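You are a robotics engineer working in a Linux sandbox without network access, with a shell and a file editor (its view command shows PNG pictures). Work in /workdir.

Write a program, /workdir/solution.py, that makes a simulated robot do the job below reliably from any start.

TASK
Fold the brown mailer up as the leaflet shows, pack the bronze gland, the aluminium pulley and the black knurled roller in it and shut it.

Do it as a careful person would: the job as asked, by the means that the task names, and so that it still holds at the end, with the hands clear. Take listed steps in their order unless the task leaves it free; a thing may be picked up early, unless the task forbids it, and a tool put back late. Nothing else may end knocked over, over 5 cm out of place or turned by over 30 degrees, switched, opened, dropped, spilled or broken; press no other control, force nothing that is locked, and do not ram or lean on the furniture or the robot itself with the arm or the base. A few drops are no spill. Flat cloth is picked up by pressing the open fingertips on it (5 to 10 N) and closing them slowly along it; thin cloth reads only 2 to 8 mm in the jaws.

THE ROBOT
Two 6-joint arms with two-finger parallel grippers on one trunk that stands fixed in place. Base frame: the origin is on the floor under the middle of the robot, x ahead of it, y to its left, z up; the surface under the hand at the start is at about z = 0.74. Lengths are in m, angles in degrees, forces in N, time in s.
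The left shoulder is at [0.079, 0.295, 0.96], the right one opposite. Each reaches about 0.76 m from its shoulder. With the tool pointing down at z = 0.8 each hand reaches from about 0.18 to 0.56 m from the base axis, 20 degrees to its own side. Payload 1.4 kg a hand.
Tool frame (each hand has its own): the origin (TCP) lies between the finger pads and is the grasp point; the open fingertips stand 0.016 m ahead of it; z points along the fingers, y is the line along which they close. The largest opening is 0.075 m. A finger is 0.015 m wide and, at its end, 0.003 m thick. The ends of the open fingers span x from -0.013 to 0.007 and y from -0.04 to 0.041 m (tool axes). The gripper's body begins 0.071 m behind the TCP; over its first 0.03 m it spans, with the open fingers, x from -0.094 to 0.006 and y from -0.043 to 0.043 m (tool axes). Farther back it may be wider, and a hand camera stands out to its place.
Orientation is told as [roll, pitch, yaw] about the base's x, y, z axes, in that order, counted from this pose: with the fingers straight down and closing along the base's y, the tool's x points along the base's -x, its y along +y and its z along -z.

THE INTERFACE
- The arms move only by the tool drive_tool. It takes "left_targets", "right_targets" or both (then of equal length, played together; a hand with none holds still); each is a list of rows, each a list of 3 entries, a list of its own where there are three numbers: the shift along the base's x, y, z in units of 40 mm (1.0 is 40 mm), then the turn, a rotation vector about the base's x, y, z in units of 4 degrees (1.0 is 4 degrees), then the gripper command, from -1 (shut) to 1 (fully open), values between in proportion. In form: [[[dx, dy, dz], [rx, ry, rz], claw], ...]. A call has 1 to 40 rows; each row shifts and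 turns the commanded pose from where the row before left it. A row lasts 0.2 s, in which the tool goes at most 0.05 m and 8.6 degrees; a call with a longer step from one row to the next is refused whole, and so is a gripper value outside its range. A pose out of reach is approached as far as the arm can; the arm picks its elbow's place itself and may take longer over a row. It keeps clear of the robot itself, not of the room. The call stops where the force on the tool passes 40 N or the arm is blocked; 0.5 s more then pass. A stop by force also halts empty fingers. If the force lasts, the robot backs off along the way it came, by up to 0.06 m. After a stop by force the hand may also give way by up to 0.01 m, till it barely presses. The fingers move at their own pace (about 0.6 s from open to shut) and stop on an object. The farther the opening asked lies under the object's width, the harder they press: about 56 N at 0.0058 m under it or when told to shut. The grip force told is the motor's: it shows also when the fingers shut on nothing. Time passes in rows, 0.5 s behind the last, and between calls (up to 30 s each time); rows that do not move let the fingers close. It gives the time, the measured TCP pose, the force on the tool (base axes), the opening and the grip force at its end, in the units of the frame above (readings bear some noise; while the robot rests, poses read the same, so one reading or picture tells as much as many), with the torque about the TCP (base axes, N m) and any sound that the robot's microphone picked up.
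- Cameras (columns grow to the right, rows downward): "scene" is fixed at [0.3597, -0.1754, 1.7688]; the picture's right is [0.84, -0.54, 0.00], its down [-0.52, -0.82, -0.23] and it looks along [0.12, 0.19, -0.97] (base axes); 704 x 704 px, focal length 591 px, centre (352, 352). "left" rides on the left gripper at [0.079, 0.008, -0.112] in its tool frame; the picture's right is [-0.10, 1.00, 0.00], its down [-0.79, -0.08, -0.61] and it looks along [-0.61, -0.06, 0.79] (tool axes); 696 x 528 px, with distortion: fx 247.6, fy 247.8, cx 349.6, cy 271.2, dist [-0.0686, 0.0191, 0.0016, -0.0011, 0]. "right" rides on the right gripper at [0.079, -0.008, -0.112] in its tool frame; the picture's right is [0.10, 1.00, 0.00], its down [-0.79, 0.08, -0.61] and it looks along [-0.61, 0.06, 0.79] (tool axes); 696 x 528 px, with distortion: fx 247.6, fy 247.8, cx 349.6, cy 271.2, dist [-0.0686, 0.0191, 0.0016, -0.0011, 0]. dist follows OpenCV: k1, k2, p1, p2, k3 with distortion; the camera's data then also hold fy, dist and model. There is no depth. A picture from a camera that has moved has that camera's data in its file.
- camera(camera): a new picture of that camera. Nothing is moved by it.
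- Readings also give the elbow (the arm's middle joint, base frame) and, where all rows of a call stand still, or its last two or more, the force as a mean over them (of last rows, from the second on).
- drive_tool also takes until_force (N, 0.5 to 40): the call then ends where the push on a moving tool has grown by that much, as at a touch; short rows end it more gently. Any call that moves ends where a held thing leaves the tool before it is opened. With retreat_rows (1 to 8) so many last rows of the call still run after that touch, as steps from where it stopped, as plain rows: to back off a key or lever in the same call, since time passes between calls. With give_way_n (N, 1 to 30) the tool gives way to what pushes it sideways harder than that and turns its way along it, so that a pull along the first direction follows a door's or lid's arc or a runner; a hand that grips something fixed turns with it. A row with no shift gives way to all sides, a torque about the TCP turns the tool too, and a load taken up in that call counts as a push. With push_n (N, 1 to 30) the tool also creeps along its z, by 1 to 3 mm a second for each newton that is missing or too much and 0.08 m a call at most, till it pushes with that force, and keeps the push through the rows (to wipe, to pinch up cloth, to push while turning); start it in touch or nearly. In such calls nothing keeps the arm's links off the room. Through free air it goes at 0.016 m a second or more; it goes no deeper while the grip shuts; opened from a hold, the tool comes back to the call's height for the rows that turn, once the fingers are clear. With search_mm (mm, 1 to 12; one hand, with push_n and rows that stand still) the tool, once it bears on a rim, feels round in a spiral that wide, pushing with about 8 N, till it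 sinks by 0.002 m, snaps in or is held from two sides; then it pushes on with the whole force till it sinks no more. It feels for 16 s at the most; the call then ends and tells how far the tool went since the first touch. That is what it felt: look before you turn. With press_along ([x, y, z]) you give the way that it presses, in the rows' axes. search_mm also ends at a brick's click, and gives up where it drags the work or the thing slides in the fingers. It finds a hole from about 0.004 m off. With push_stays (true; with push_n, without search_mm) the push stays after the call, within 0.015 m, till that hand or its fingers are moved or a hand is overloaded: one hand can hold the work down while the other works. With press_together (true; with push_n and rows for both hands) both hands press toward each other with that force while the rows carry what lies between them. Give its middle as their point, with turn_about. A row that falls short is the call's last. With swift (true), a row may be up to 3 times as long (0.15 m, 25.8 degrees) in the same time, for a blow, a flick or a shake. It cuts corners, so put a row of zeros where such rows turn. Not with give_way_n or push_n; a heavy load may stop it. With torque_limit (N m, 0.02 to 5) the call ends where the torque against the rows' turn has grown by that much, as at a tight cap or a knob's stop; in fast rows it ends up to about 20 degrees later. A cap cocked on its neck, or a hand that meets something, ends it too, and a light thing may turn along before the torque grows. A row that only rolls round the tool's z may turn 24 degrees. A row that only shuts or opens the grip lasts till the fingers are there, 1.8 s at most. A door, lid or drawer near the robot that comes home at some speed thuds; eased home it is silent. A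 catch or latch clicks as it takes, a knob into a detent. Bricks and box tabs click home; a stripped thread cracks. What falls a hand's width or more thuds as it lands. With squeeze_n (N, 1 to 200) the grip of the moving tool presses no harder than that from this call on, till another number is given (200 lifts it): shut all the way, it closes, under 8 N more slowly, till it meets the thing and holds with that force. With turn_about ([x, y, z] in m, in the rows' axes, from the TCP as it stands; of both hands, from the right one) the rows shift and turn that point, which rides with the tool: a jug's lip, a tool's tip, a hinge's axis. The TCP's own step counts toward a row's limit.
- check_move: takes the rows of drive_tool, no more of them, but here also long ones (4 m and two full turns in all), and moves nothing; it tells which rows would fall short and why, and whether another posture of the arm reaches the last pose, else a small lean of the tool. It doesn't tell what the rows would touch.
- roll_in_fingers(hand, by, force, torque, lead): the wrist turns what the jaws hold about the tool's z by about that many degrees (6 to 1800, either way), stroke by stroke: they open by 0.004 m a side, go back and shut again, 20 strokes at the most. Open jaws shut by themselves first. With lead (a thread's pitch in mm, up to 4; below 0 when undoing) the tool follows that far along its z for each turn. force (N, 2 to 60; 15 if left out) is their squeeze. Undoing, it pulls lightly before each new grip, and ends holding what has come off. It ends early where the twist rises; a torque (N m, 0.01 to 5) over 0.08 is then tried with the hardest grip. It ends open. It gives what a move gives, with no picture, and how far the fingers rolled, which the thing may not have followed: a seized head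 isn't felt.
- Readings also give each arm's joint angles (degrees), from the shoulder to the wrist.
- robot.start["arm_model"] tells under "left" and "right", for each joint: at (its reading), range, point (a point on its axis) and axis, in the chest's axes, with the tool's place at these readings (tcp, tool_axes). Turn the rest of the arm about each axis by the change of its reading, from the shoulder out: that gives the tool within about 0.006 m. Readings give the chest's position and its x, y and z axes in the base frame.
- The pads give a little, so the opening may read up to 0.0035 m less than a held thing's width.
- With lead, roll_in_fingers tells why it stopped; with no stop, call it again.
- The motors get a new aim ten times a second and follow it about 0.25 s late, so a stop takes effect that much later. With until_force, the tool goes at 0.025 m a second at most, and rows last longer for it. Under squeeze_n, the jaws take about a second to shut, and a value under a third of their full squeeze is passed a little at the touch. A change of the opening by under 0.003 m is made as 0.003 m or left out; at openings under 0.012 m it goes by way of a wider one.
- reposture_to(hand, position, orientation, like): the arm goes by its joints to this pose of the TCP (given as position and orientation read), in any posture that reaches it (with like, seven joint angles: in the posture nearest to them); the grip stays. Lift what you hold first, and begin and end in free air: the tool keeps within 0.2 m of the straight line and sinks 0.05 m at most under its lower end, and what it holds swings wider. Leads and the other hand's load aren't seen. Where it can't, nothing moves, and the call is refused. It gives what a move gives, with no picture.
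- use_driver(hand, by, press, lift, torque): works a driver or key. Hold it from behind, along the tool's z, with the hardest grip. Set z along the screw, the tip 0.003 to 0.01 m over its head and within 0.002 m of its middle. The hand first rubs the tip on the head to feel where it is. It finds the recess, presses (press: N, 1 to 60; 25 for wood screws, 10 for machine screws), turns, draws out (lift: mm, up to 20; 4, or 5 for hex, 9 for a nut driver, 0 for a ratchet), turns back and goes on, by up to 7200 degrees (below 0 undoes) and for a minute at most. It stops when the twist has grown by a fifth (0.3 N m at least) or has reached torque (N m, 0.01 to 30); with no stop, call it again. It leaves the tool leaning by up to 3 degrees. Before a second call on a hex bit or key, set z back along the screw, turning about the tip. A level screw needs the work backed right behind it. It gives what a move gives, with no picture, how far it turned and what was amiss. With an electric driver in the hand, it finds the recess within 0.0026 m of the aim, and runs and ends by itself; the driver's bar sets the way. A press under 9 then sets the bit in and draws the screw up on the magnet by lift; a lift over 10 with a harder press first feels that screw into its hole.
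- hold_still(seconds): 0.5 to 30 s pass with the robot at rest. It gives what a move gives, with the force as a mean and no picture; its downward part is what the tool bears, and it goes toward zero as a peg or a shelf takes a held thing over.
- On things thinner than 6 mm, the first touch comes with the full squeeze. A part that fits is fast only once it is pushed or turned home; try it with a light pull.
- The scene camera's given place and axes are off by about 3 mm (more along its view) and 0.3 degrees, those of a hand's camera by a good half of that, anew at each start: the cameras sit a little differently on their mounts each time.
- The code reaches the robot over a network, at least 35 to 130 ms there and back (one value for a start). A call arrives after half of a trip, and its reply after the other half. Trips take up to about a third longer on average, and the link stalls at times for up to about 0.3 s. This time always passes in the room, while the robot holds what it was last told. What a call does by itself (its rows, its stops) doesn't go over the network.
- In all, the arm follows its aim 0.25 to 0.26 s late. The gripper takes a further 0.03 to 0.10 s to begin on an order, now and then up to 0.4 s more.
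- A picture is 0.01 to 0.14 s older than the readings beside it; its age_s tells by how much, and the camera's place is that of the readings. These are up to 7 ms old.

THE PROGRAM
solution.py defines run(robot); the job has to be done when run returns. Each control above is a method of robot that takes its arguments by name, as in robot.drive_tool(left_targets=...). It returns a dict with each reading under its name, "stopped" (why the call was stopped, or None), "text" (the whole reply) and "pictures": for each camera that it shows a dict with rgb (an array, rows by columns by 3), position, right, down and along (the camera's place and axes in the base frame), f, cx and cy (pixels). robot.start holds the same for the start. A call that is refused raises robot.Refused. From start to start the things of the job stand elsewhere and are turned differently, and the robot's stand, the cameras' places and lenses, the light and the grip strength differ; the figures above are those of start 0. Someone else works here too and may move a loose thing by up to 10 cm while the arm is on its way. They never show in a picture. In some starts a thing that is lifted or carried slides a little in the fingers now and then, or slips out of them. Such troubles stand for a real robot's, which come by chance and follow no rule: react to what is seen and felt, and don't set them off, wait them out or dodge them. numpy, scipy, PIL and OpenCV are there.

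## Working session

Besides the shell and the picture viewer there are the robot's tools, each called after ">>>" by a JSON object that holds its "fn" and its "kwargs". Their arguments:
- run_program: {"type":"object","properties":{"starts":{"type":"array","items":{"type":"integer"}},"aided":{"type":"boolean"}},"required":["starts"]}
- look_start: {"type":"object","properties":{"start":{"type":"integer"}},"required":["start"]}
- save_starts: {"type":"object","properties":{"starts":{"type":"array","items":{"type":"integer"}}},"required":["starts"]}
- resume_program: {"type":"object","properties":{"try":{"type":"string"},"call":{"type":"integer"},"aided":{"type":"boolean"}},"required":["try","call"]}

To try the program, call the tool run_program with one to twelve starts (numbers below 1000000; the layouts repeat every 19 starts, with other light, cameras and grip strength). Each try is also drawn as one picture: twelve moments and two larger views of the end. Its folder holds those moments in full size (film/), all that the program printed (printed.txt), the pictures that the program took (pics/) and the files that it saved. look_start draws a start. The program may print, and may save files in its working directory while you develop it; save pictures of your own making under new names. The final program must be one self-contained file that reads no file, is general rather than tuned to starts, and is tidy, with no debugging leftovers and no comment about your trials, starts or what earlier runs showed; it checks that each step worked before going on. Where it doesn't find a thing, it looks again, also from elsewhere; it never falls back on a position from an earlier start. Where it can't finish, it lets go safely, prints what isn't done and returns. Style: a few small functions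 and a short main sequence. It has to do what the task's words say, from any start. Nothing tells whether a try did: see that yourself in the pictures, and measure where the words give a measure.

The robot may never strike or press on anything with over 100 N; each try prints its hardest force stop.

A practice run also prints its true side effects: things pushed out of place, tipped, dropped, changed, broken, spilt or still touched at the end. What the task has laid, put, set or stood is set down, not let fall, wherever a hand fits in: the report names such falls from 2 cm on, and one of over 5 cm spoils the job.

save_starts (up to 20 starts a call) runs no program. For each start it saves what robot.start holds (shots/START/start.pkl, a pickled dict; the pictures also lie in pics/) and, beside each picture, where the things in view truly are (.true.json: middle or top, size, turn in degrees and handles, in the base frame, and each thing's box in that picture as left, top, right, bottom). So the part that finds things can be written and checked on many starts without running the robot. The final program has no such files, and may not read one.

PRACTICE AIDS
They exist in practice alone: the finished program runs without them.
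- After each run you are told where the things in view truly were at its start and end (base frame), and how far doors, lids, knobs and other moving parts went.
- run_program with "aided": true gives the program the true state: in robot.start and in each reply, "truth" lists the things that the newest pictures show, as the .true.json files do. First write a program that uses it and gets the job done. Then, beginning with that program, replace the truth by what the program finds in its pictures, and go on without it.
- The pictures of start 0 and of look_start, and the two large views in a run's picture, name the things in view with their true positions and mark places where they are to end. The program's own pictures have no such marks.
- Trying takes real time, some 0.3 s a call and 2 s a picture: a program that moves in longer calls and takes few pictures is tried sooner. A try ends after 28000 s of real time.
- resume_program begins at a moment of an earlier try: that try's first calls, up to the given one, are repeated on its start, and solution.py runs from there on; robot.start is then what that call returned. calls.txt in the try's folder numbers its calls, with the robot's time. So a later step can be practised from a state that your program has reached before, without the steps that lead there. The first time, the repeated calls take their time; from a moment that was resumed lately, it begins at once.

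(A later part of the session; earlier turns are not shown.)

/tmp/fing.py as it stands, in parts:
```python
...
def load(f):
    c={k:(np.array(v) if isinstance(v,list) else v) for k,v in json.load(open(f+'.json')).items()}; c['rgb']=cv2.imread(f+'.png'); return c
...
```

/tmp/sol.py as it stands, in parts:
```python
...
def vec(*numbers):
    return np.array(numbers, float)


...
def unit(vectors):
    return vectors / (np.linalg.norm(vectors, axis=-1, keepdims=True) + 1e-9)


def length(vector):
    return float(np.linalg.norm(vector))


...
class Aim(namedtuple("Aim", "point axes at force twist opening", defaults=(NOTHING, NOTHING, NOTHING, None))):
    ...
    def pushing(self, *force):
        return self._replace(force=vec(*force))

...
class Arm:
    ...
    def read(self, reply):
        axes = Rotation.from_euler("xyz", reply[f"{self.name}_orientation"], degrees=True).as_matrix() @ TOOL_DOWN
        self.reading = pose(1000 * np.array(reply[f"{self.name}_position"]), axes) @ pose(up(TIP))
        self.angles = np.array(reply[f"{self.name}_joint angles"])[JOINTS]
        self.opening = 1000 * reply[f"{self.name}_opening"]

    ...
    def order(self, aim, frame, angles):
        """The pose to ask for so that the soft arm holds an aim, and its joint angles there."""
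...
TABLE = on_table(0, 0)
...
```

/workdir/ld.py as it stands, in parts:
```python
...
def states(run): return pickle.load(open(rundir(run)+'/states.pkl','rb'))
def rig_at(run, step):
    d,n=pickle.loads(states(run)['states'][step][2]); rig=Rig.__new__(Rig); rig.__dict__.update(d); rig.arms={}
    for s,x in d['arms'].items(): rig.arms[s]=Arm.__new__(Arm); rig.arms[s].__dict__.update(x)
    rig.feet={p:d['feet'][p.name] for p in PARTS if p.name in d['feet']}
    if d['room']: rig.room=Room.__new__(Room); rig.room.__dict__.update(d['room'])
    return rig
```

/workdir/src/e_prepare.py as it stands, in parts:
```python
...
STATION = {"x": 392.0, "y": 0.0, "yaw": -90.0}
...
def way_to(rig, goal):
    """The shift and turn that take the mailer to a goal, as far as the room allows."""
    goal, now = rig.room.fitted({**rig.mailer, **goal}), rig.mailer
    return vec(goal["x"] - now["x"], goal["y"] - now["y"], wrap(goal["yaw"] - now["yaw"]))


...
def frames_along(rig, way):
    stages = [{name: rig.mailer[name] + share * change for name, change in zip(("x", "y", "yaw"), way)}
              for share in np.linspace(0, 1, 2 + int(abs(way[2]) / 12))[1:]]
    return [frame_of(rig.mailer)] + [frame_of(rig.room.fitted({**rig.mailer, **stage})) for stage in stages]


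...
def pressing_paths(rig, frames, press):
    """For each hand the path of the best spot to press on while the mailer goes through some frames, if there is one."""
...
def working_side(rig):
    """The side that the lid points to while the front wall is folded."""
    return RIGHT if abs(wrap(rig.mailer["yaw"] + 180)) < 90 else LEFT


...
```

```bash
cd /workdir && cat src/g_shut.py src/h_main.py src/z_dev.py src/b2_room.py
```

```text
# ---------------------------------------------------------------- packing

PLACES = dict(zip(PARTS, ((-1, -20, 16, 46), (1, 22, 16, 45), (0, 0, -20, 0))))


def pack(rig, part):
    """Set a part down in the open mailer. The large ones are then pushed along to make room."""
    way, x, y, end = PLACES[part]
    side, tilt = pick_up(rig, part, 33 if way else 18)
    grip = Aim(vec(x, y + 3, CARD + 2), lean(side, 0, tilt))
    del rig.feet[part]
    rig.move(side, rig.here(side).by(0, 0, 10), Aim(vec(side * 190, -20, 45), grip.axes), pace=30)
    rig.move(side, Aim(vec(side * 150, -15, 105), grip.axes), grip.by(0, -12, 97), grip.by(0, 0, 45), pace=30)
    if holds(rig, side, part):
        miss = (grip.point - rig.here(side).point) * (1, 1, 0)
        rig.move(side, grip.by(*miss).by(0, 0, 15), grip.by(*miss))
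    rig.jaws(side, 2 * part.radius + 7)
    rig.fly(side, grip.by(0, 0, 28), pace=12)
    if way:
        behind = Aim(vec(x - way * (part.radius + 10), y + 1, 10), grip.axes)
        rig.jaws(side, 0)
        rig.move(side, behind.by(0, 0, 25), behind, behind.by(way * (end + 7) - x, 0, 0).pushing(way, 0, 0))
        rig.move(side, behind.by(way * (end + 1) - x, 0, 20), pace=12)
    rig.fly(side, Aim(vec(0, -15, 125), grip.axes), pace=25)
    stand_by(rig, [side])
    rig.look()
    require(is_packed(rig, part), f"the {part.name} is not in the mailer")


def is_packed(rig, part):
    floor = place(frame_of(rig.mailer) @ pose(up(CARD - TABLE_Z)), grid(np.arange(-70, 71, 3.0), np.arange(-33, 34, 3.0)).reshape(-1, 3))
    return part in find_parts([rig.view(), rig.view(LEFT), rig.view(RIGHT)], floor, 0.42)


# ---------------------------------------------------------------- the lid

def lid_grip(side):
    return Aim(vec(side * 72, 53, 128), lean(side, 68, 0, 90))


def hold_lid(rig, side):
    rig.fly(side, Aim(vec(side * 210, 10, 150), lean(side, 40, 10, 45), opening=34), lid_grip(side).back(95), lid_grip(side).back(40))
    rig.settle(side, lid_grip(side))
    require(rig.jaws(side, 0, 45) > 1.0, "the fingers missed the lid")
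    rig.move(side, lid_grip(side).pushing(0, 0, -8))
    rig.look()


def release_sideways(rig, side, aim, opening):
    rig.move(side, aim, pace=25)
    rig.jaws(side, opening)
    rig.fly(side, aim.back(100), pace=18)


def fold_flap(rig):
    def arc(angle, x=45):
        point = on_panel("flap", (x, 271.5, interp(angle, (0, 90), (-7, -3))), angle, 0, 90)
        return Aim(point, lean(RIGHT, interp(angle, (0, 90), (62, 52)), interp(angle, (60, 125), (0, 45))), opening=0)

    target = fold_for(rig, 75, 140)
    for _ in range(3):
        start = rig.mailer["flap"] - 25
        if start > 42:
            return
        rig.fly(RIGHT, Aim(vec(200, 20, 200), arc(0).axes, opening=0), arc(start, 170), arc(start))
        sweep(rig, RIGHT, arc, stages(start, target, 20), 1.5, 6)
        rig.wait(DWELL)
        rig.fly(RIGHT, *map(arc, stages(target, 45, 20)), arc(45, 170), pace=25)
        target = min(target + (75 - rig.look({"flap": 75})["flap"]) / rig.kept_share, 145)
    raise Failed("the flap does not stay folded")


def wing_pinch(side, angle=0):
    """Both a folded wing and the lid between the fingers, with the lid at an angle."""
    grip = Aim(vec(side * 57, 51, 114.5), lean(side, interp(angle, (15, 60), (70, 72)), 0, 90))
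    return grip.carried(about((0, 54, 67.5), turn("x", angle)))


def fold_wing(rig, side, opening=58):
    """Sweep a wing round with one finger of the open hand, then pinch it to the lid."""
    name = f"{SIDES[side]} wing"

    def arc(angle):
        point = on_panel(name, (side * 127, interp(angle, (0, 90), (162.5, 168.5)), -4), angle, 0, 90)
        axes = lean(side, 70, 0, 90, interp(angle, (0, 90), (10, 0)))
        return Aim(point, axes, (0, side * (opening / 2 + 1), 0), opening=opening)

    rig.fly(side, arc(0).by(side * 73, -8, 40), arc(0).by(side * 58, 14, 15), arc(0).by(0, 14, 0))
    rig.move(side, *[arc(angle).pushing(*(2.5 * unit(arc(angle + 1).point - arc(angle).point))) for angle in range(0, 141, 20)], pace=12)
    rig.move(side, wing_pinch(side), pace=8)
    require(rig.jaws(side, 0, 28) > 4, f"the {name} is not between the fingers")
    rig.move(side, wing_pinch(side).pushing(0, 0, -8))
    rig.look({name: 172}, 4)


def crease_lid(rig):
    """Bend the lid forward by its pinched wings, so that it will shut without pushing the mailer away."""
    def bent(side, angle, force):
        push = force * turn("x", angle) @ (0, -1, 0) - up(interp(angle, (0, 40), (5, 1)))
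        return wing_pinch(side, angle).pushing(*push)

    rig.together({side: [bent(side, angle, 1) for angle in (10, 20, 30, 40, 48)] for side in SIDES})
    rig.wait(DWELL)
    rest = rest_after(rig, 48)
    rig.together({side: [bent(side, 38, 0), wing_pinch(side, rest)] for side in SIDES})
    for side in SIDES:
        rig.jaws(side, 44)
    rig.fly_together({side: [wing_pinch(side, rest).back(100)] for side in SIDES}, 15)
    rig.look({"lid": rest, **{f"{word} wing": rest_after(rig, 172) for word in SIDES.values()}})


def fold_lid_parts(rig):
    """Fold the flap and the wings while one hand or the other holds the lid."""
    hold_lid(rig, LEFT)
    fold_flap(rig)
    fold_wing(rig, RIGHT)
    release_sideways(rig, LEFT, lid_grip(LEFT), 30)
    fold_wing(rig, LEFT)
    crease_lid(rig)
    require(min(rig.mailer[f"{word} wing"] for word in SIDES.values()) > 88, "a wing does not stay folded")


def shut(rig):
    """Push the lid down with one hand while the other guides the flap in behind the front wall."""
    def on_lid(angle, x=-15):
        axes = lean(LEFT, interp(angle, (0, 50, 90), (62, 50, 35)), interp(angle, (50, 90), (0, 10)), 0, interp(angle, (0, 40), (4, 0)))
        return Aim(on_panel("lid", (x, 205, -interp(angle, (50, 90), (7, 3))), angle, 90), axes, opening=0)

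    def pressed(angle, force):
        return on_lid(angle).pushing(*(force * turn("x", angle) @ (0, -1, 0)))

    def on_flap(angle, lid=50, gap=4):
        return Aim(on_panel("flap", (20, 266.5, -gap), angle, lid, 90), lean(RIGHT, 46, 11, 90, 8))

    start, flap, aside = min(rig.mailer["lid"], 45), rig.mailer["flap"], Aim(vec(180, -60, 150), lean(RIGHT, 48, 0, 90), opening=0)
    rig.fly_together({LEFT: [Aim(vec(-190, 50, 160), lean(LEFT, 58, 10, 0, 10), opening=0), on_lid(start - 18, -110), on_lid(start - 12)],
                      RIGHT: [aside]})
    sweep(rig, LEFT, on_lid, (start, (start + 50) / 2, 50), 0.5, 3)
    rig.look({"lid": 47}, 5)
    rig.move(RIGHT, on_flap(flap - 9, gap=28)._replace(axes=aside.axes), on_flap(flap - 5, gap=12), pace=20)
    sweep(rig, RIGHT, on_flap, stages(flap - 10, 112, 14), 1, 5)
    rig.together({RIGHT: [on_flap(112, 54).pushing(0, 3, 0)], LEFT: [pressed(54, 2)]}, 8)
    rig.move(LEFT, *[pressed(angle, 2.5) for angle in (58, 62, 68)], pace=8)
    rig.fly(RIGHT, Aim(vec(35, -70, 95), on_flap(112).axes), aside, pace=20)
    rig.look({"lid": 63, "flap": 107}, 5)
    rig.move(LEFT, *[pressed(angle, 4) for angle in (75, 83, 90)], pressed(90, 12), pace=8)
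    rig.wait(DWELL)
    rig.fly(LEFT, on_lid(90), on_lid(90).by(-15, 0, 60), pace=20)
    stand_by(rig)
    rig.wait(DWELL)
    require(rig.look({"lid": 90, "flap": 88}, 5)["lid"] > 87, "the lid does not stay shut")


# ---------------------------------------------------------------- the job

def let_go(rig):
    """Take all pressure off, open the hands and bring them clear."""
    for side, arm in rig.arms.items():
        here = rig.here(side)
        rig.move(side, here, pace=25)
        rig.jaws(side, min(arm.opening + 45, FULL_OPENING) if arm.opening > 2 else 0)
        rig.fly(side, here.back(35).by(0, 0, 45), here.back(70).by(0, 0, max(45, 120 - here.point[2])), pace=18)
    stand_by(rig)


def attempt(rig, step, *arguments, tries=3):
    """Do a step; after a failure let go, look anew and try again. Returns what went wrong in the end, if anything."""
    trouble = None
    for _ in range(tries):
        try:
            if trouble and rig.room:
                rig.look({name: rig.mailer[name] for name in CREASES}, 20, drift=16)
            step(rig, *arguments)
            return None
        except Failed as failure:
            trouble = failure
        try:
            let_go(rig)
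        except Failed:
            pass
    return trouble


STEPS = [
    ("find the mailer", find_blank),
    ("measure the arms", calibrate),
    *[(f"put the {part.name} aside", park, part) for part in PARTS],
    ("turn the mailer", slide_sideways),
    ("fold the front wall", fold_front),
    ("turn the mailer back", carry),
    ("raise the back wall", raise_back),
    ("make room for the back wall", carry),
    ("fold the back wall", fold_back),
    *[(f"fold the {SIDES[side]} ears", fold_ears, side) for side in (LEFT, RIGHT)],
    *[(f"roll in the {SIDES[side]} wall", close_side, side) for side in (RIGHT, LEFT)],
    *[(f"pack the {part.name}", pack, part) for part in PARTS],
    ("fold the flap and the wings", fold_lid_parts),
    ("shut the lid", shut),
]


def run(robot):
    rig = Rig(robot)
    for number, (_, step, *arguments) in enumerate(STEPS):
        trouble = attempt(rig, step, *arguments)
        if trouble:
            print(f"Stopped because {trouble}. Not done:", "; ".join(name for name, *_ in STEPS[number:]))
            return
    print("The mailer is folded, packed and shut.")


# ---- dev hook
import pickle as _pk, time as _time, base64 as _b64, zlib as _zl, traceback as _tb
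np.set_printoptions(precision=1, suppress=True, linewidth=220)
_LONG = {'front wall': 'front', 'back wall': 'back', 'lid': 'lid', 'tuck flap': 'flap'}
_SH = {'front': 'F', 'back': 'B', 'lid': 'Lid', 'flap': 'Fl'}
_S = dict(T={}, t=0, n=0, states={}, looks=[], seen=set())
STATE, FROM, UNTIL, TRIES = None, 0, 99, 3
def log(*a):
    with open('log.txt', 'a') as f: print(f"[{_S['n']} t{_S['t']:.0f}]", *a, file=f)
def _short(n): return _SH.get(n) or ''.join(w[0] for w in n.split())
def _truth():
    T = _S['T']
    if 'brown mailer' not in T: return None
    m = T['brown mailer']; o = dict(x=1000*m['centre'][0], y=1000*m['centre'][1], yaw=m['yaw'])
    for n, x in T.items():
        if 'now' in x and n in _S['seen']: w = n[13:]; o[_LONG.get(w, w.replace('outer wall', 'outer').replace('inner wall', 'inner').replace('wall top', 'top').replace('lid wing', 'wing'))] = x['now']
    return o
def _where(k=2): return '<'.join(f.name for f in _tb.extract_stack()[::-1][k:k+2])
_call, _look, _jaws, _tog, _require, _fp, _cal, _agree = Rig.call, Rig.look, Rig.jaws, Rig.together, require, find_parts, Arm.calibrate, agreement
class _Spy:
    def __init__(s, robot): s._r = robot
    def __getattr__(s, k): return getattr(s._r, k)
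    def camera(s, camera):
        r = s._r.camera(camera=camera); _S['n'] += 1; t = r.get('truth') or []
        for x in (t['things'] if isinstance(t, dict) else t): _S['T'][x['name']] = x; _S['seen'].add(x['name'])
        return r
def call(self, control, **a):
    r = _call(self, control, **a); _S['t'] = r['time']; _S['n'] += 1; _S['seen'] = set()
    ex = [l for l in r['text'].split('\n') if any(k in l for k in ('short by', 'heard', 'stopped in'))]
    if ex: log('  !!', *[e.split('as far as the arm can')[-1][:200] for e in ex])
    if r['stopped']: log('  STOP', *[(k, r[k]) for k in r if k.endswith(('ft_force', 'position', 'joint angles', 'opening')) and 'chest' not in k], r['stopped'])
    _S['r'] = r
    return r
def agreement(*a, **k):
    _S['share'] = _agree(*a, **k); return _S['share']
def look(self, *a, **k):
    try: return _look(self, *a, **k)
    finally:
        m, tr = self.mailer, _truth(); p = lambda m: vec(m['x'], m['y'], wrap(m['yaw']))
        s = ' '.join(f"{_short(n)}={m[n]:.0f}" + (f"({tr[n]:.0f})" if tr and n in tr and abs(tr[n]-m[n]) > 1.5 else '') for n in CREASES if (abs(m[n]) > 3 and n not in self.locked) or tr and abs(tr.get(n, m[n])-m[n]) > 3)
        log('LOOK', _where(), p(m), (p(m)-p(tr)) if tr else '', f"tilt{_S['T']['brown mailer']['tilt']}" if tr and _S['T']['brown mailer']['tilt'] else '', f"sh{_S['share'][1]:.2f}", s)
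        _S['looks'].append(dict(n=_S['n'], t=_S['t'], mailer=dict(m), truth=tr, args=(a, k), arms=_pk.dumps({s: {k: v for k, v in x.__dict__.items() if k != 'sightings'} for s, x in self.arms.items()})))
def jaws(self, side, opening, *a):
    o = _jaws(self, side, opening, *a); log('  jaws', SIDES[side][0], opening, '->', round(o, 1), _S['r'][SIDES[side]+'_grip_force']); return o
def together(self, paths, pace=10, frame=None, **k):
    r = _tog(self, paths, pace, frame, **k)
    log('  mv', _where(), *[f"{SIDES[s][0]} {p[-1].point} e{self.here(s, p[-1].at, frame).point-p[-1].point}" + (f" F{p[-1].force}" if length(p[-1].force) else '') for s, p in paths.items()]); return r
def require(c, trouble):
    if not c: log('FAILED', trouble)
    _require(c, trouble)
def find_parts(*a):
    f = _fp(*a); log('PARTS', _where(), *[f"{p.name[:5]} {v[:2]}" + (f" e{v[:2]-1000*vec(*_S['T'][p.name]['centre'][:2])}" if p.name in _S['T'] else '') for p, v in f.items()]); return f
def _calibrate(self, given, seen, info):
    before = difference(self.camera(given, self.angles, self.errors), seen); _cal(self, given, seen, info)
    log('CAL', self.name, len(self.sightings), before, difference(self.camera(given, self.angles, self.errors), seen), np.round(_S['share'], 2))
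Rig.call, Rig.look, Rig.jaws, Rig.together, Arm.calibrate = call, look, jaws, together, _calibrate
def run(robot):
    robot = _Spy(robot)
    if STATE:
        rig = Rig.__new__(Rig); d, _S['n'] = _pk.loads(_zl.decompress(_b64.b64decode(STATE))); rig.__dict__.update(d); rig.robot = robot
        rig.arms = {}
        for s, x in d['arms'].items(): rig.arms[s] = Arm.__new__(Arm); rig.arms[s].__dict__.update(x)
        rig.feet = {p: d['feet'][p.name] for p in PARTS if p.name in d['feet']}
        if d['room']: rig.room = Room.__new__(Room); rig.room.__dict__.update(d['room'])
    else: rig = Rig(robot)
    for i, (name, step, *args) in list(enumerate(STEPS))[FROM:UNTIL+1]:
        d = {**rig.__dict__, 'robot': None, 'arms': {s: a.__dict__ for s, a in rig.arms.items()}, 'room': rig.room and rig.room.__dict__, 'feet': {p.name: f for p, f in rig.feet.items()}}
        _S['states'][i] = (_S['n'], _S['t'], _pk.dumps((d, _S['n']))); log('=====', i, name, 'k', rig.kept_share)
        def noted(rig, *args):
            try: step(rig, *args)
            except Failed as f: print(f"t{_S['t']:.0f} {i} {name}: {str(f)[:90]}"); log('EXC', f); raise
        try: trouble = attempt(rig, noted, *args, tries=TRIES)
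        finally: _pk.dump(dict(states=_S['states'], looks=_S['looks']), open('states.pkl', 'wb'))
        if i == 1: log('ERRORS', *[a.errors for a in rig.arms.values()], 'edge', rig.room.near_edge, 'limit', rig.room.limits[[50, 80, 110, 140, 170]])
        if trouble: print('GAVE UP'); break
    else: print('ALL DONE')
    log('END'); print('k', rig.kept_share and round(rig.kept_share, 2), 't', round(_S['t']))


# ---------------------------------------------------------------- the parts and the free room

Part = namedtuple("Part", "name radius rim_height is_brown")
PARTS = [Part("bronze gland", 27, 7, True), Part("aluminium pulley", 25, 17, False), Part("black knurled roller", 21, 17, False)]
COLUMN_RADIUS = 125.0
COMPASS = np.array([turn("z", angle)[:, 0] for angle in range(0, 360, 12)])


def grid(xs, ys, height=0.0):
    return np.stack([*np.meshgrid(xs, ys, indexing="ij"), np.full((len(xs), len(ys)), TABLE_Z + height)], -1)


def grid_around(centre, reach, spacing, height=0.0):
    steps = np.arange(-reach, reach + 0.01, spacing)
    return grid(centre[0] + steps, centre[1] + steps, height).reshape(-1, 3)


def part_scores(view, part, feet, span):
    """How much the picture looks like a part standing at each of some places."""
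    far_side = (feet - view.pose[:3, 3]) @ COMPASS.T > 0
    rim = feet[:, None] + part.radius * COMPASS + far_side[..., None] * up(part.rim_height)
    logs = np.log(blur(view.colour, 0.7) + 0.1)
    pixels = [view.project(rim + offset * COMPASS) for offset in (-span, span, 2.5 * span)]
    inside, outside, beyond = (sample(logs, p) for p in pixels)
    step, clutter = (np.linalg.norm(d + 2 * (d - d.mean(-1, keepdims=True)), axis=-1) for d in (inside - outside, outside - beyond))
    contrast = np.maximum(step - 0.5 * clutter, 0)
    brown = sample(view.brown, view.project(feet[:, None] + 0.8 * part.radius * COMPASS + up(part.rim_height))).mean(1)
    weakest = np.sort(contrast / (contrast + 0.15), axis=1)[:, :18]
    return weakest.mean(1) * (1 - 0.5 * np.abs(brown - part.is_brown))


def find_part(view, part, feet):
    """The place among some where the view shows a part best, and how well."""
    feet = feet[view.shows(feet + up(10))]
    if not len(feet):
        return None, 0.0
    rough = part_scores(view, part, feet, 4.0)
    near = np.vstack([grid_around(foot, 3, 1, foot[2] - TABLE_Z) for foot in feet[np.argsort(rough)[-12:]]])
    scores = part_scores(view, part, near, 2.0)
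    return near[scores.argmax()], scores.max()


def find_parts(views, feet, least=0.56):
    """Where the views show parts, among some places. Each place goes to the part that fits it best."""
    sightings = [(part, *find_part(view, part, feet)) for view in views for part in PARTS]
    found = {}
    for part, foot, score in sorted(sightings, key=lambda sighting: -sighting[2]):
        if score > least and part not in found and all(length(foot - other) > 30 for other in found.values()):
            found[part] = foot
    return found


class Room:
    """Where the table begins, and how far it is free of other things at each y."""

    def __init__(self, view, mailer, feet):
        xs, self.ys = np.arange(100, 900, 4.0), np.arange(-440, 441, 4.0)
        cells = grid(xs, self.ys)
        points = cells.reshape(-1, 3)
        red, green, blue = np.moveaxis(sample(blur(view.colour, 1.5), view.project(cells)), 2, 0)
        table = (2 * green > 0.965 * (red + blue)) & (red < 1.15 * blue)
        known = meets(view.pose[:3, 3], points, PANEL_SOLIDS @ np.linalg.inv(panel_poses(mailer)), 2).any(0)
        for foot in feet:
            known |= np.linalg.norm(points - foot, axis=1) < 40
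        shown = view.shows(points).reshape(table.shape)
        other = ndimage.binary_opening(shown & ~table & ~known.reshape(table.shape), np.ones((6, 6)))
        other[xs < 480], other[-1] = False, True
        self.limits = ndimage.minimum_filter1d(xs[other.argmax(0)], 9)
        table = ndimage.binary_opening(table & shown, np.ones((5, 9)))
        self.near_edge = xs[table.any(1).argmax()]

    def fitted(self, mailer):
        """The mailer moved along x till it is clear of the things at the back and of the robot's column."""
        x, y, z = outline(mailer).T
        behind = (interp(y, self.ys, self.limits) + 0.2 * (z - TABLE_Z) - x).min() - 18
        ahead = (np.sqrt(np.maximum(COLUMN_RADIUS ** 2 - y ** 2, 0)) - x)[np.abs(y) < COLUMN_RADIUS].max(initial=-np.inf)
        return {**mailer, "x": mailer["x"] + max(min(behind, 0), ahead)}
```

```bash
cd /workdir && ls runs | tail -8; grep STOP runs/084*/printed.txt | head; cat ld.py rs.py lg.sh build.sh
```

```text
082_start19
082_start4
082_start7
083_start10
083_start16
083_start19
083_start5
084_start16
"""offline helpers: load states and pictures of a run"""
import pickle, json, glob, sys, numpy as np, importlib.util, os, cv2
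from PIL import Image
src=''.join(open(f'/workdir/src/{n}.py').read() for n in 'a_geometry b_vision b2_room c_arms d_rig e_prepare f_fold g_shut h_main'.split())
exec(src)
np.set_printoptions(precision=2, suppress=True, linewidth=200)
def rundir(n): 
    g=sorted(glob.glob(f'/workdir/runs/{int(n):03d}_*')) if str(n).isdigit() else sorted(glob.glob(f'/workdir/runs/{n}*')); return g[0]
def pic(run, name):
    d=rundir(run)+'/pics/'+name; p=json.load(open(d+'.json')); p['rgb']=np.array(Image.open(d+'.png').convert('RGB')); return p
def states(run): return pickle.load(open(rundir(run)+'/states.pkl','rb'))
def rig_at(run, step):
    d,n=pickle.loads(states(run)['states'][step][2]); rig=Rig.__new__(Rig); rig.__dict__.update(d); rig.arms={}
    for s,x in d['arms'].items(): rig.arms[s]=Arm.__new__(Arm); rig.arms[s].__dict__.update(x)
    rig.feet={p:d['feet'][p.name] for p in PARTS if p.name in d['feet']}
    if d['room']: rig.room=Room.__new__(Room); rig.room.__dict__.update(d['room'])
    return rig
"""rs.py RUN START STEP [UNTIL] [TRIES] -> /tmp/x.py with the state, builds, prints the call to resume from"""
import sys, pickle, base64, zlib, os
run, start, step = map(int, sys.argv[1:4]); until = int(sys.argv[4]) if len(sys.argv) > 4 else 99; tries = int(sys.argv[5]) if len(sys.argv) > 5 else 1
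d = f'runs/{run:03d}_start{start}'; n, t, s = pickle.load(open(d+'/states.pkl', 'rb'))['states'][step]
open('/tmp/x.py', 'w').write(f"FROM, UNTIL, TRIES = {int(os.environ.get('FROM', step))}, {until}, {tries}\nSTATE = {base64.b64encode(zlib.compress(s))!r}\n")
os.system('./build.sh dev /tmp/x.py '+os.environ.get('X', '')); print(d[5:], 'call', n, 't', round(t))
#!/bin/bash
# lg.sh RUN START FROM [TO] [mv]
f=$(ls -d /workdir/runs/$(printf %03d $1)_start$2)/log.txt
awk -v a=$3 -v b=${4:-99} '/=====/{s=$4} s>=a && s<=b' $f | { if [ -z "$5" ]; then grep -v "  mv\|CAL"; else grep -v CAL; fi; } | sed 's/<noted//; s/fly_together<//; s/  */ /g' | cut -c1-${W:-190}
#!/bin/bash
# build.sh            -> clean solution.py ; build.sh dev [extra files] -> with dev hook
cd /workdir; F="src/a_geometry.py src/b_vision.py src/b2_room.py src/c_arms.py src/d_rig.py src/e_prepare.py src/f_fold.py src/g_shut.py src/h_main.py"
if [ "$1" = dev ]; then shift; cat $F src/z_dev.py "$@" > solution.py; else cat $F > solution.py; fi; python3 -m py_compile solution.py
```

```bash
cd /workdir && grep STOP runs/084_start16/log.txt; grep -B3 -A3 '!! stopped' runs/083_start10/log.txt | cut -c1-260; tail -12 runs/084_start16/calls.txt | cut -c1-250; ls runs/084_start16 runs/084_start16/film
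```

```text
[140 t169]   STOP ('left_position', [0.3099, 0.2671, 0.7614]) ('left_ft_force', [-0.2, -1.0, 1.2]) ('left_opening', 0.0) ('left_joint angles', [4.7, 12.5, 0.0, 149.5, 7.0, 71.2, -82.8]) ('right_position', [0.4735, -0.0958, 0.7622]) ('right_ft_force', [-1.4, -1.0, 0.2]) ('right_opening', 0.0) ('right_joint angles', [25.4, 42.2, 0.0, 100.1, 17.9, 74.0, -66.5]) stopped in row 6 (left hand): the force on the tool passed its limit at 40 N (the readings are from after the stop); the commanded pose is now the measured one
[63 t76]   jaws l 0 -> 49.0 52.4
[64 t77]   mv move<pick_up l [535.8 239.8  32. ] e[-5.6  1.6 -8.5]
[65 t80]   mv move<park l [456.7 440.6  32. ] e[-3.8 -1.2 -5.9]
[66 t81]   !! stopped in row 5 (left hand): the force on the tool passed its limit at 40 N (the readings are from after the stop); the commanded pose is now the measured one
[66 t81] FAILED stopped in row 5 (left hand): the force on the tool passed its limit at 40 N (the readings are from after the stop); the commanded pose is now the measured one
[66 t81] EXC stopped in row 5 (left hand): the force on the tool passed its limit at 40 N (the readings are from after the stop); the commanded pose is now the measured one
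[67 t82]   mv move<let_go l [-415.9    9.8   19.1] e[-1.5  0.8 -0.3]
136 161.3 s camera
137 161.4 s camera
138 165.0 s drive_tool
139 167.0 s drive_tool
140 168.7 s drive_tool
141 169.5 s drive_tool
142 170.7 s drive_tool
143 173.5 s drive_tool
144 174.3 s drive_tool
145 175.5 s drive_tool
146 178.3 s drive_tool
147 181.5 s drive_tool
runs/084_start16:
calls.txt
film
film.png
log.txt
pics
printed.txt
solution.py
states.pkl

runs/084_start16/film:
00_0s.png
01_22s.png
02_33s.png
03_51s.png
04_64s.png
05_84s.png
06_95s.png
07_112s.png
08_128s.png
09_151s.png
10_161s.png
11_182s.png
```

```bash
cd /workdir && cat > /tmp/a.py <<'E'
exec(open('/workdir/ld.py').read())
rig=rig_at('083_start16',5)
st=states('084_start16')
L=st['looks'][-1]; rig.mailer=L['mailer']; print({k:round(v,1) for k,v in rig.mailer.items() if abs(v)>1})
side=working_side(rig)
way = way_to(rig, {"x": STATION["x"], "y": -45.0 * side, "yaw": -90.0 - 72 * side}); print(way, rig.room.near_edge)
way=vec(*(way[:2] * min(1.1, 130 / length(way[:2]))), np.clip(1.15 * way[2], -42, 42))
for share in ((1, 1, 1), (1, 1, 0.6), (0.6, 0.6, 0.3), (0.5, 0.5, 0)):
    frames = frames_along(rig, way * share); paths = pressing_paths(rig, frames, 9)
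    if paths: break
print(share)
for s,p in paths.items():
    arm=rig.arms[s]; ang=arm.angles
    for a,b in zip(p,p[1:]):
        aim=b.pushing(*(b.force + (0.35 * 9 + 1.5) * unit(b.point - a.point)))
        g,ang=arm.order(aim,TABLE,ang); print(s,b.point,g[:3,3]-[0,0,740],ang)
import pickle
s=pickle.load(open(sorted(glob.glob('shots/*/start.pkl'))[0],'rb')); print(s['arm_model']['left']['range'])
E
python3 /tmp/a.py; python3 - <<'E'
from PIL import Image
import glob
print(sorted(glob.glob('/workdir/runs/084_start16/pics/*.png'))[-6:])
E
```

```text
{'x': np.float64(314.2), 'y': np.float64(59.3), 'yaw': np.float64(262.7)}
[  77.62 -104.34  -64.74] 184.0
(1, 1, 1)
-1 [371.01 241.8    2.  ] [380.88 229.8    2.29] [  8.18  19.87 143.45  -2.2   72.47 -81.76]
-1 [427.78 205.42   2.  ] [431.43 192.11  -3.09] [ 13.12  28.65 128.13   2.95  74.12 -76.91]
-1 [482.05 162.4    2.  ] [479.11 148.5   -9.74] [ 17.49  37.98 110.8    9.84  75.68 -72.67]
-1 [532.65 113.3    2.  ] [522.81  99.4  -17.71] [ 21.5   48.52  90.5   18.69  77.17 -68.84]
1 [ 466.11 -126.78    2.  ] [ 421.82 -174.16  -32.35] [ 22.3   40.   105.12  17.36  75.51 -67.35]
1 [ 454.12 -174.32    2.  ] [ 407.02 -215.55  -29.01] [ 16.25  35.93 112.61  15.54  73.77 -73.35]
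1 [ 438.75 -215.78    2.  ] [ 389.53 -251.04  -26.07] [ 10.43  32.4  118.95  14.45  72.25 -79.23]
1 [ 421.16 -250.65    2.  ] [ 370.26 -280.26  -23.53] [  4.98  29.31 124.37  13.88  70.99 -84.82]
[[-148.0, 173.0], [-88.0, 118.0], [0.0, 0.0], [2.0, 175.0], [-88.0, 88.0], [2.0, 178.0], [-118.0, 118.0]]
['/workdir/runs/084_start16/pics/156_right.png', '/workdir/runs/084_start16/pics/160_scene.png', '/workdir/runs/084_start16/pics/161_left.png', '/workdir/runs/084_start16/pics/162_right.png']
```

View /workdir/runs/084_start16/film/10_161s.png

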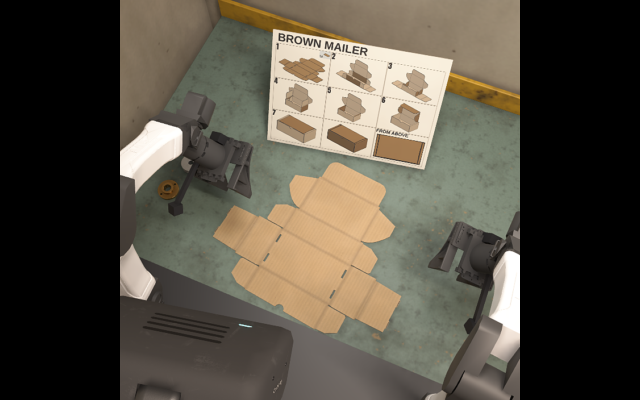

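```bash
cd /workdir && for r in 82:4 82:7 83:5 81:10; do echo "--- $r"; ls -d runs/0${r%:*}_start${r#*:} && W=150 ./lg.sh ${r%:*} ${r#*:} 6 8 | grep -v jaws; done 2>&1 | head -90; cat dry2.py | head -60
```

```text
--- 82:4
runs/082_start4
[97 t115] ===== 6 fold the front wall k None
[100 t115] LOOK fold_front [402. 43.8 -16.2] [ 1. 6.8 -0.2] sh0.92 
[115 t140] LOOK fold_front [402.3 44.3 -16. ] [1.3 7.3 0. ] sh0.91 F=25(26)
[129 t161] LOOK fold_front [403.2 47.4 -15.4] [ 1.2 5.4 -0.4] sh0.97 F=101(99) lfe=-4(0) rfe=-5(0)
[134 t165] LOOK fold_front [404.2 48.8 -15.4] [ 2.2 6.8 -0.4] sh0.94 F=56
[152 t186] LOOK fold_front [402.9 47.9 -15.7] [ 0.9 5.9 -0.7] sh0.93 F=148 lfe=-26(-30) rfe=-26(-30)
[157 t190] LOOK fold_front [403.7 48.4 -15.3] [ 1.7 6.4 -0.3] sh0.95 F=88 lfe=-13 rfe=-13
[163 t196] LOOK fold_front [403.8 48.8 -15.6] [ 1.8 6.8 -0.6] sh0.96 F=87 lfe=-13 rfe=-13
[163 t196] END
--- 82:7
runs/082_start7
[84 t112] ===== 6 fold the front wall k None
[87 t112] LOOK fold_front [393.7 51. -21.2] [-4.3 -6. -0.2] sh0.94 
[101 t137] LOOK fold_front [393.9 51.9 -21.3] [-4.1 -5.1 -0.3] sh0.95 F=23(25)
[115 t159] LOOK fold_front [394.2 55.1 -20.7] [-4.8 -6.9 0.3] sh0.91 F=101(97)
[120 t163] LOOK fold_front [394.6 55.7 -20.7] [-4.4 -6.3 0.3] sh0.96 F=55
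[138 t185] LOOK fold_front [394.5 55.8 -20.7] [-4.5 -6.2 0.3] sh0.93 F=159 lfe=-40(-69) rfe=-23(-69)
[143 t190] LOOK fold_front [394.3 55.7 -20.7] [-4.7 -6.3 0.3] sh0.96 F=94 lfe=-37 rfe=-34(-37)
[149 t197] LOOK fold_front [394.8 55.6 -20.6] [-4.2 -6.4 0.4] sh0.96 F=93 lfe=-38 rfe=-36
[149 t197] END
--- 83:5
runs/083_start5
[94 t118] ===== 6 fold the front wall k None
[97 t118] LOOK fold_front [396. 53. -20.9] [-1. -4. 0.1] sh0.95 
[112 t144] LOOK fold_front [395.5 53.9 -20.9] [-1.5 -3.1 0.1] sh0.93 F=25
[126 t165] LOOK fold_front [396. 56.3 -20.5] [-2. -3.7 0.5] sh0.97 F=102
[131 t169] LOOK fold_front [396.3 56.6 -20.5] [-1.7 -3.4 0.5] sh0.95 F=57
[150 t193] LOOK fold_front [396.1 56.6 -20.5] [-1.9 -3.4 0.5] sh0.97 F=147 lfe=-27 rfe=-15(-28)
[155 t197] LOOK fold_front [396.2 56.5 -20.5] [-1.8 -3.5 0.5] sh0.90 F=88 lfe=-12 rfe=-12
[161 t204] LOOK fold_front [396.1 57.2 -20.5] [-1.9 -2.8 0.5] sh0.93 F=88 lfe=-13 rfe=-13
[161 t204] ===== 7 turn the mailer back k 0.6450923786617382
[173 t223] LOOK carry [356.9 0.7 -88.8] [-1.1 -4.3 0.2] sh0.95 F=85 lfe=-13 rfe=-13
[173 t223] ===== 8 raise the back wall k 0.6450923786617382
[176 t223] LOOK raise_back [356.9 0.8 -88.8] [-1.1 -4.2 0.2] sh0.95 F=85 lfe=-13 rfe=-13
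[190 t248] LOOK raise_back [358.3 0.4 -88.6] [-0.7 -4.6 0.4] tilt1 sh0.96 F=85 lfe=-11 rfe=-14
[190 t248] FAILED the back wall did not lift
[190 t248] EXC the back wall did not lift
[197 t261] END
--- 81:10
ls: cannot access 'runs/081_start10': No such file or directory
"dry2.py START [k] : runs the src program against a fake robot (limits, keep-out, hand-hand) with vision bypassed"
import sys,pickle,traceback,glob
from hand import *
from off import truth,truepose
from fit0 import reading
src=open('dry.py').read(); exec(src[src.index('class Fake'):src.index("        if W:")]+'''        if W: print(f'call {s.n}','<'.join(f'{f.name}:{f.lineno}' for f in traceback.extract_stack()[::-1] if f.filename=='sol' and f.name not in('call','drive','together','move','fly','fly_together','attempt','run'))[:70],*[v[1] for v in W.values()],sep='  ')
        return s.reply()
''')
n=int(sys.argv[1]); K=float(sys.argv[2]) if len(sys.argv)>2 else 0.63; UNTIL=int(sys.argv[3]) if len(sys.argv)>3 else 99
G={}; code=''.join(open(f).read() for f in sorted(glob.glob('src/[a-h]*.py'),key=lambda f:f.replace('b2_','b_z'))); open('/tmp/sol.py','w').write(code); exec(compile(code,'sol','exec'),G)
f=Fake(n); T=truth(n%19); M=truepose(T); Rig=G['Rig']; rig=Rig(f); S={}
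def look(self,expected=None,*a,**k):
    e=dict(expected or {})
    if 'front' in e and sys._getframe(1).f_code.co_name=='fold_front' and 'left front ear' in e:
        if 'fold' in S: e['front']=K*(S.pop('fold')-9.5)
        else: S['fold']=e['front']
    if e.get('back')==82: e['back']=78
    self.mailer={**self.mailer,**e}; return self.mailer
Rig.look=look; view=Rig.view
def find_blank(rig):
    p=f.start['pictures']['scene']; v=G['View'](p,rig.tables['scene'],rig.scene,(1,1),[x for a in rig.arms.values() for x in a.solids(True)])
    G['stand_aside'](rig); rig.mailer=G['flat_mailer'](*M[:2,3],np.degrees(np.arctan2(M[1,0],M[0,0]))); rig.feet={P:1000*np.array([*T[P.name]['centre'][:2],.74]) for P in G['PARTS']}; rig.room=G['Room'](v,rig.mailer,rig.feet.values())
    print('mailer',[round(rig.mailer[k]) for k in('x','y','yaw')],'edge',rig.room.near_edge)
Rig.view=lambda *a:None
G['STEPS'][0]=('find',find_blank); G['see_again']=G['is_packed']=lambda *a:True; G['holds']=lambda *a:True; G['sight_blank']=lambda rig,side:rig.arms[side].sightings.append(0)
jaws=Rig.jaws
def j(self,side,o,sq=200):
    jaws(self,side,o,sq); return o or {14:62,18:60}.get(sq,6)
Rig.jaws=j
def po(rig,side,arc,crease,target):
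    out=np.sign(G['PANELS'][crease].hinge[1])
    for a,F in((140,9),(150,15),(160,22)):
        if a<target+5: rig.move(side,arc(a+3).pushing(0,-.25*out*F,-F))
    return target
G['press_over']=po; here=Rig.here
def tog(self,paths,pace=10,frame=None,**k):
    for s,p in paths.items(): S[s]=(G['frame_of'](self.mailer) if frame is None else frame)@pose(p[-1].point,p[-1].axes)@pose(-np.array(p[-1].at,float))
    return tog0(self,paths,pace,frame,**k)
tog0=Rig.together; Rig.together=tog
for s,a in rig.arms.items(): a.tip=(lambda s,a:lambda:S.get(s,a.reading))(s,a)
st=G['stroke']
def stroke(rig,way):
    if len(sys.argv)>4: print('   stroke',[round(rig.mailer[k]) for k in('x','y','yaw')],way)
    t=f.n; st(rig,way); S['strokes']=S.get('strokes',0)+1
G['stroke']=stroke
def req(c,t):
    if not c: print('  require failed:',t,)
G['require']=req
for name,step,*args in G['STEPS'][:UNTIL+1]:
    t=f.t; step(rig,*args)
    if len(sys.argv)>4: print('==',name,round(f.t-t),[round(rig.mailer[k]) for k in('x','y','yaw')])
print('dry ok',S.get('strokes'),f.n,'calls',round(f.t),'s')
```

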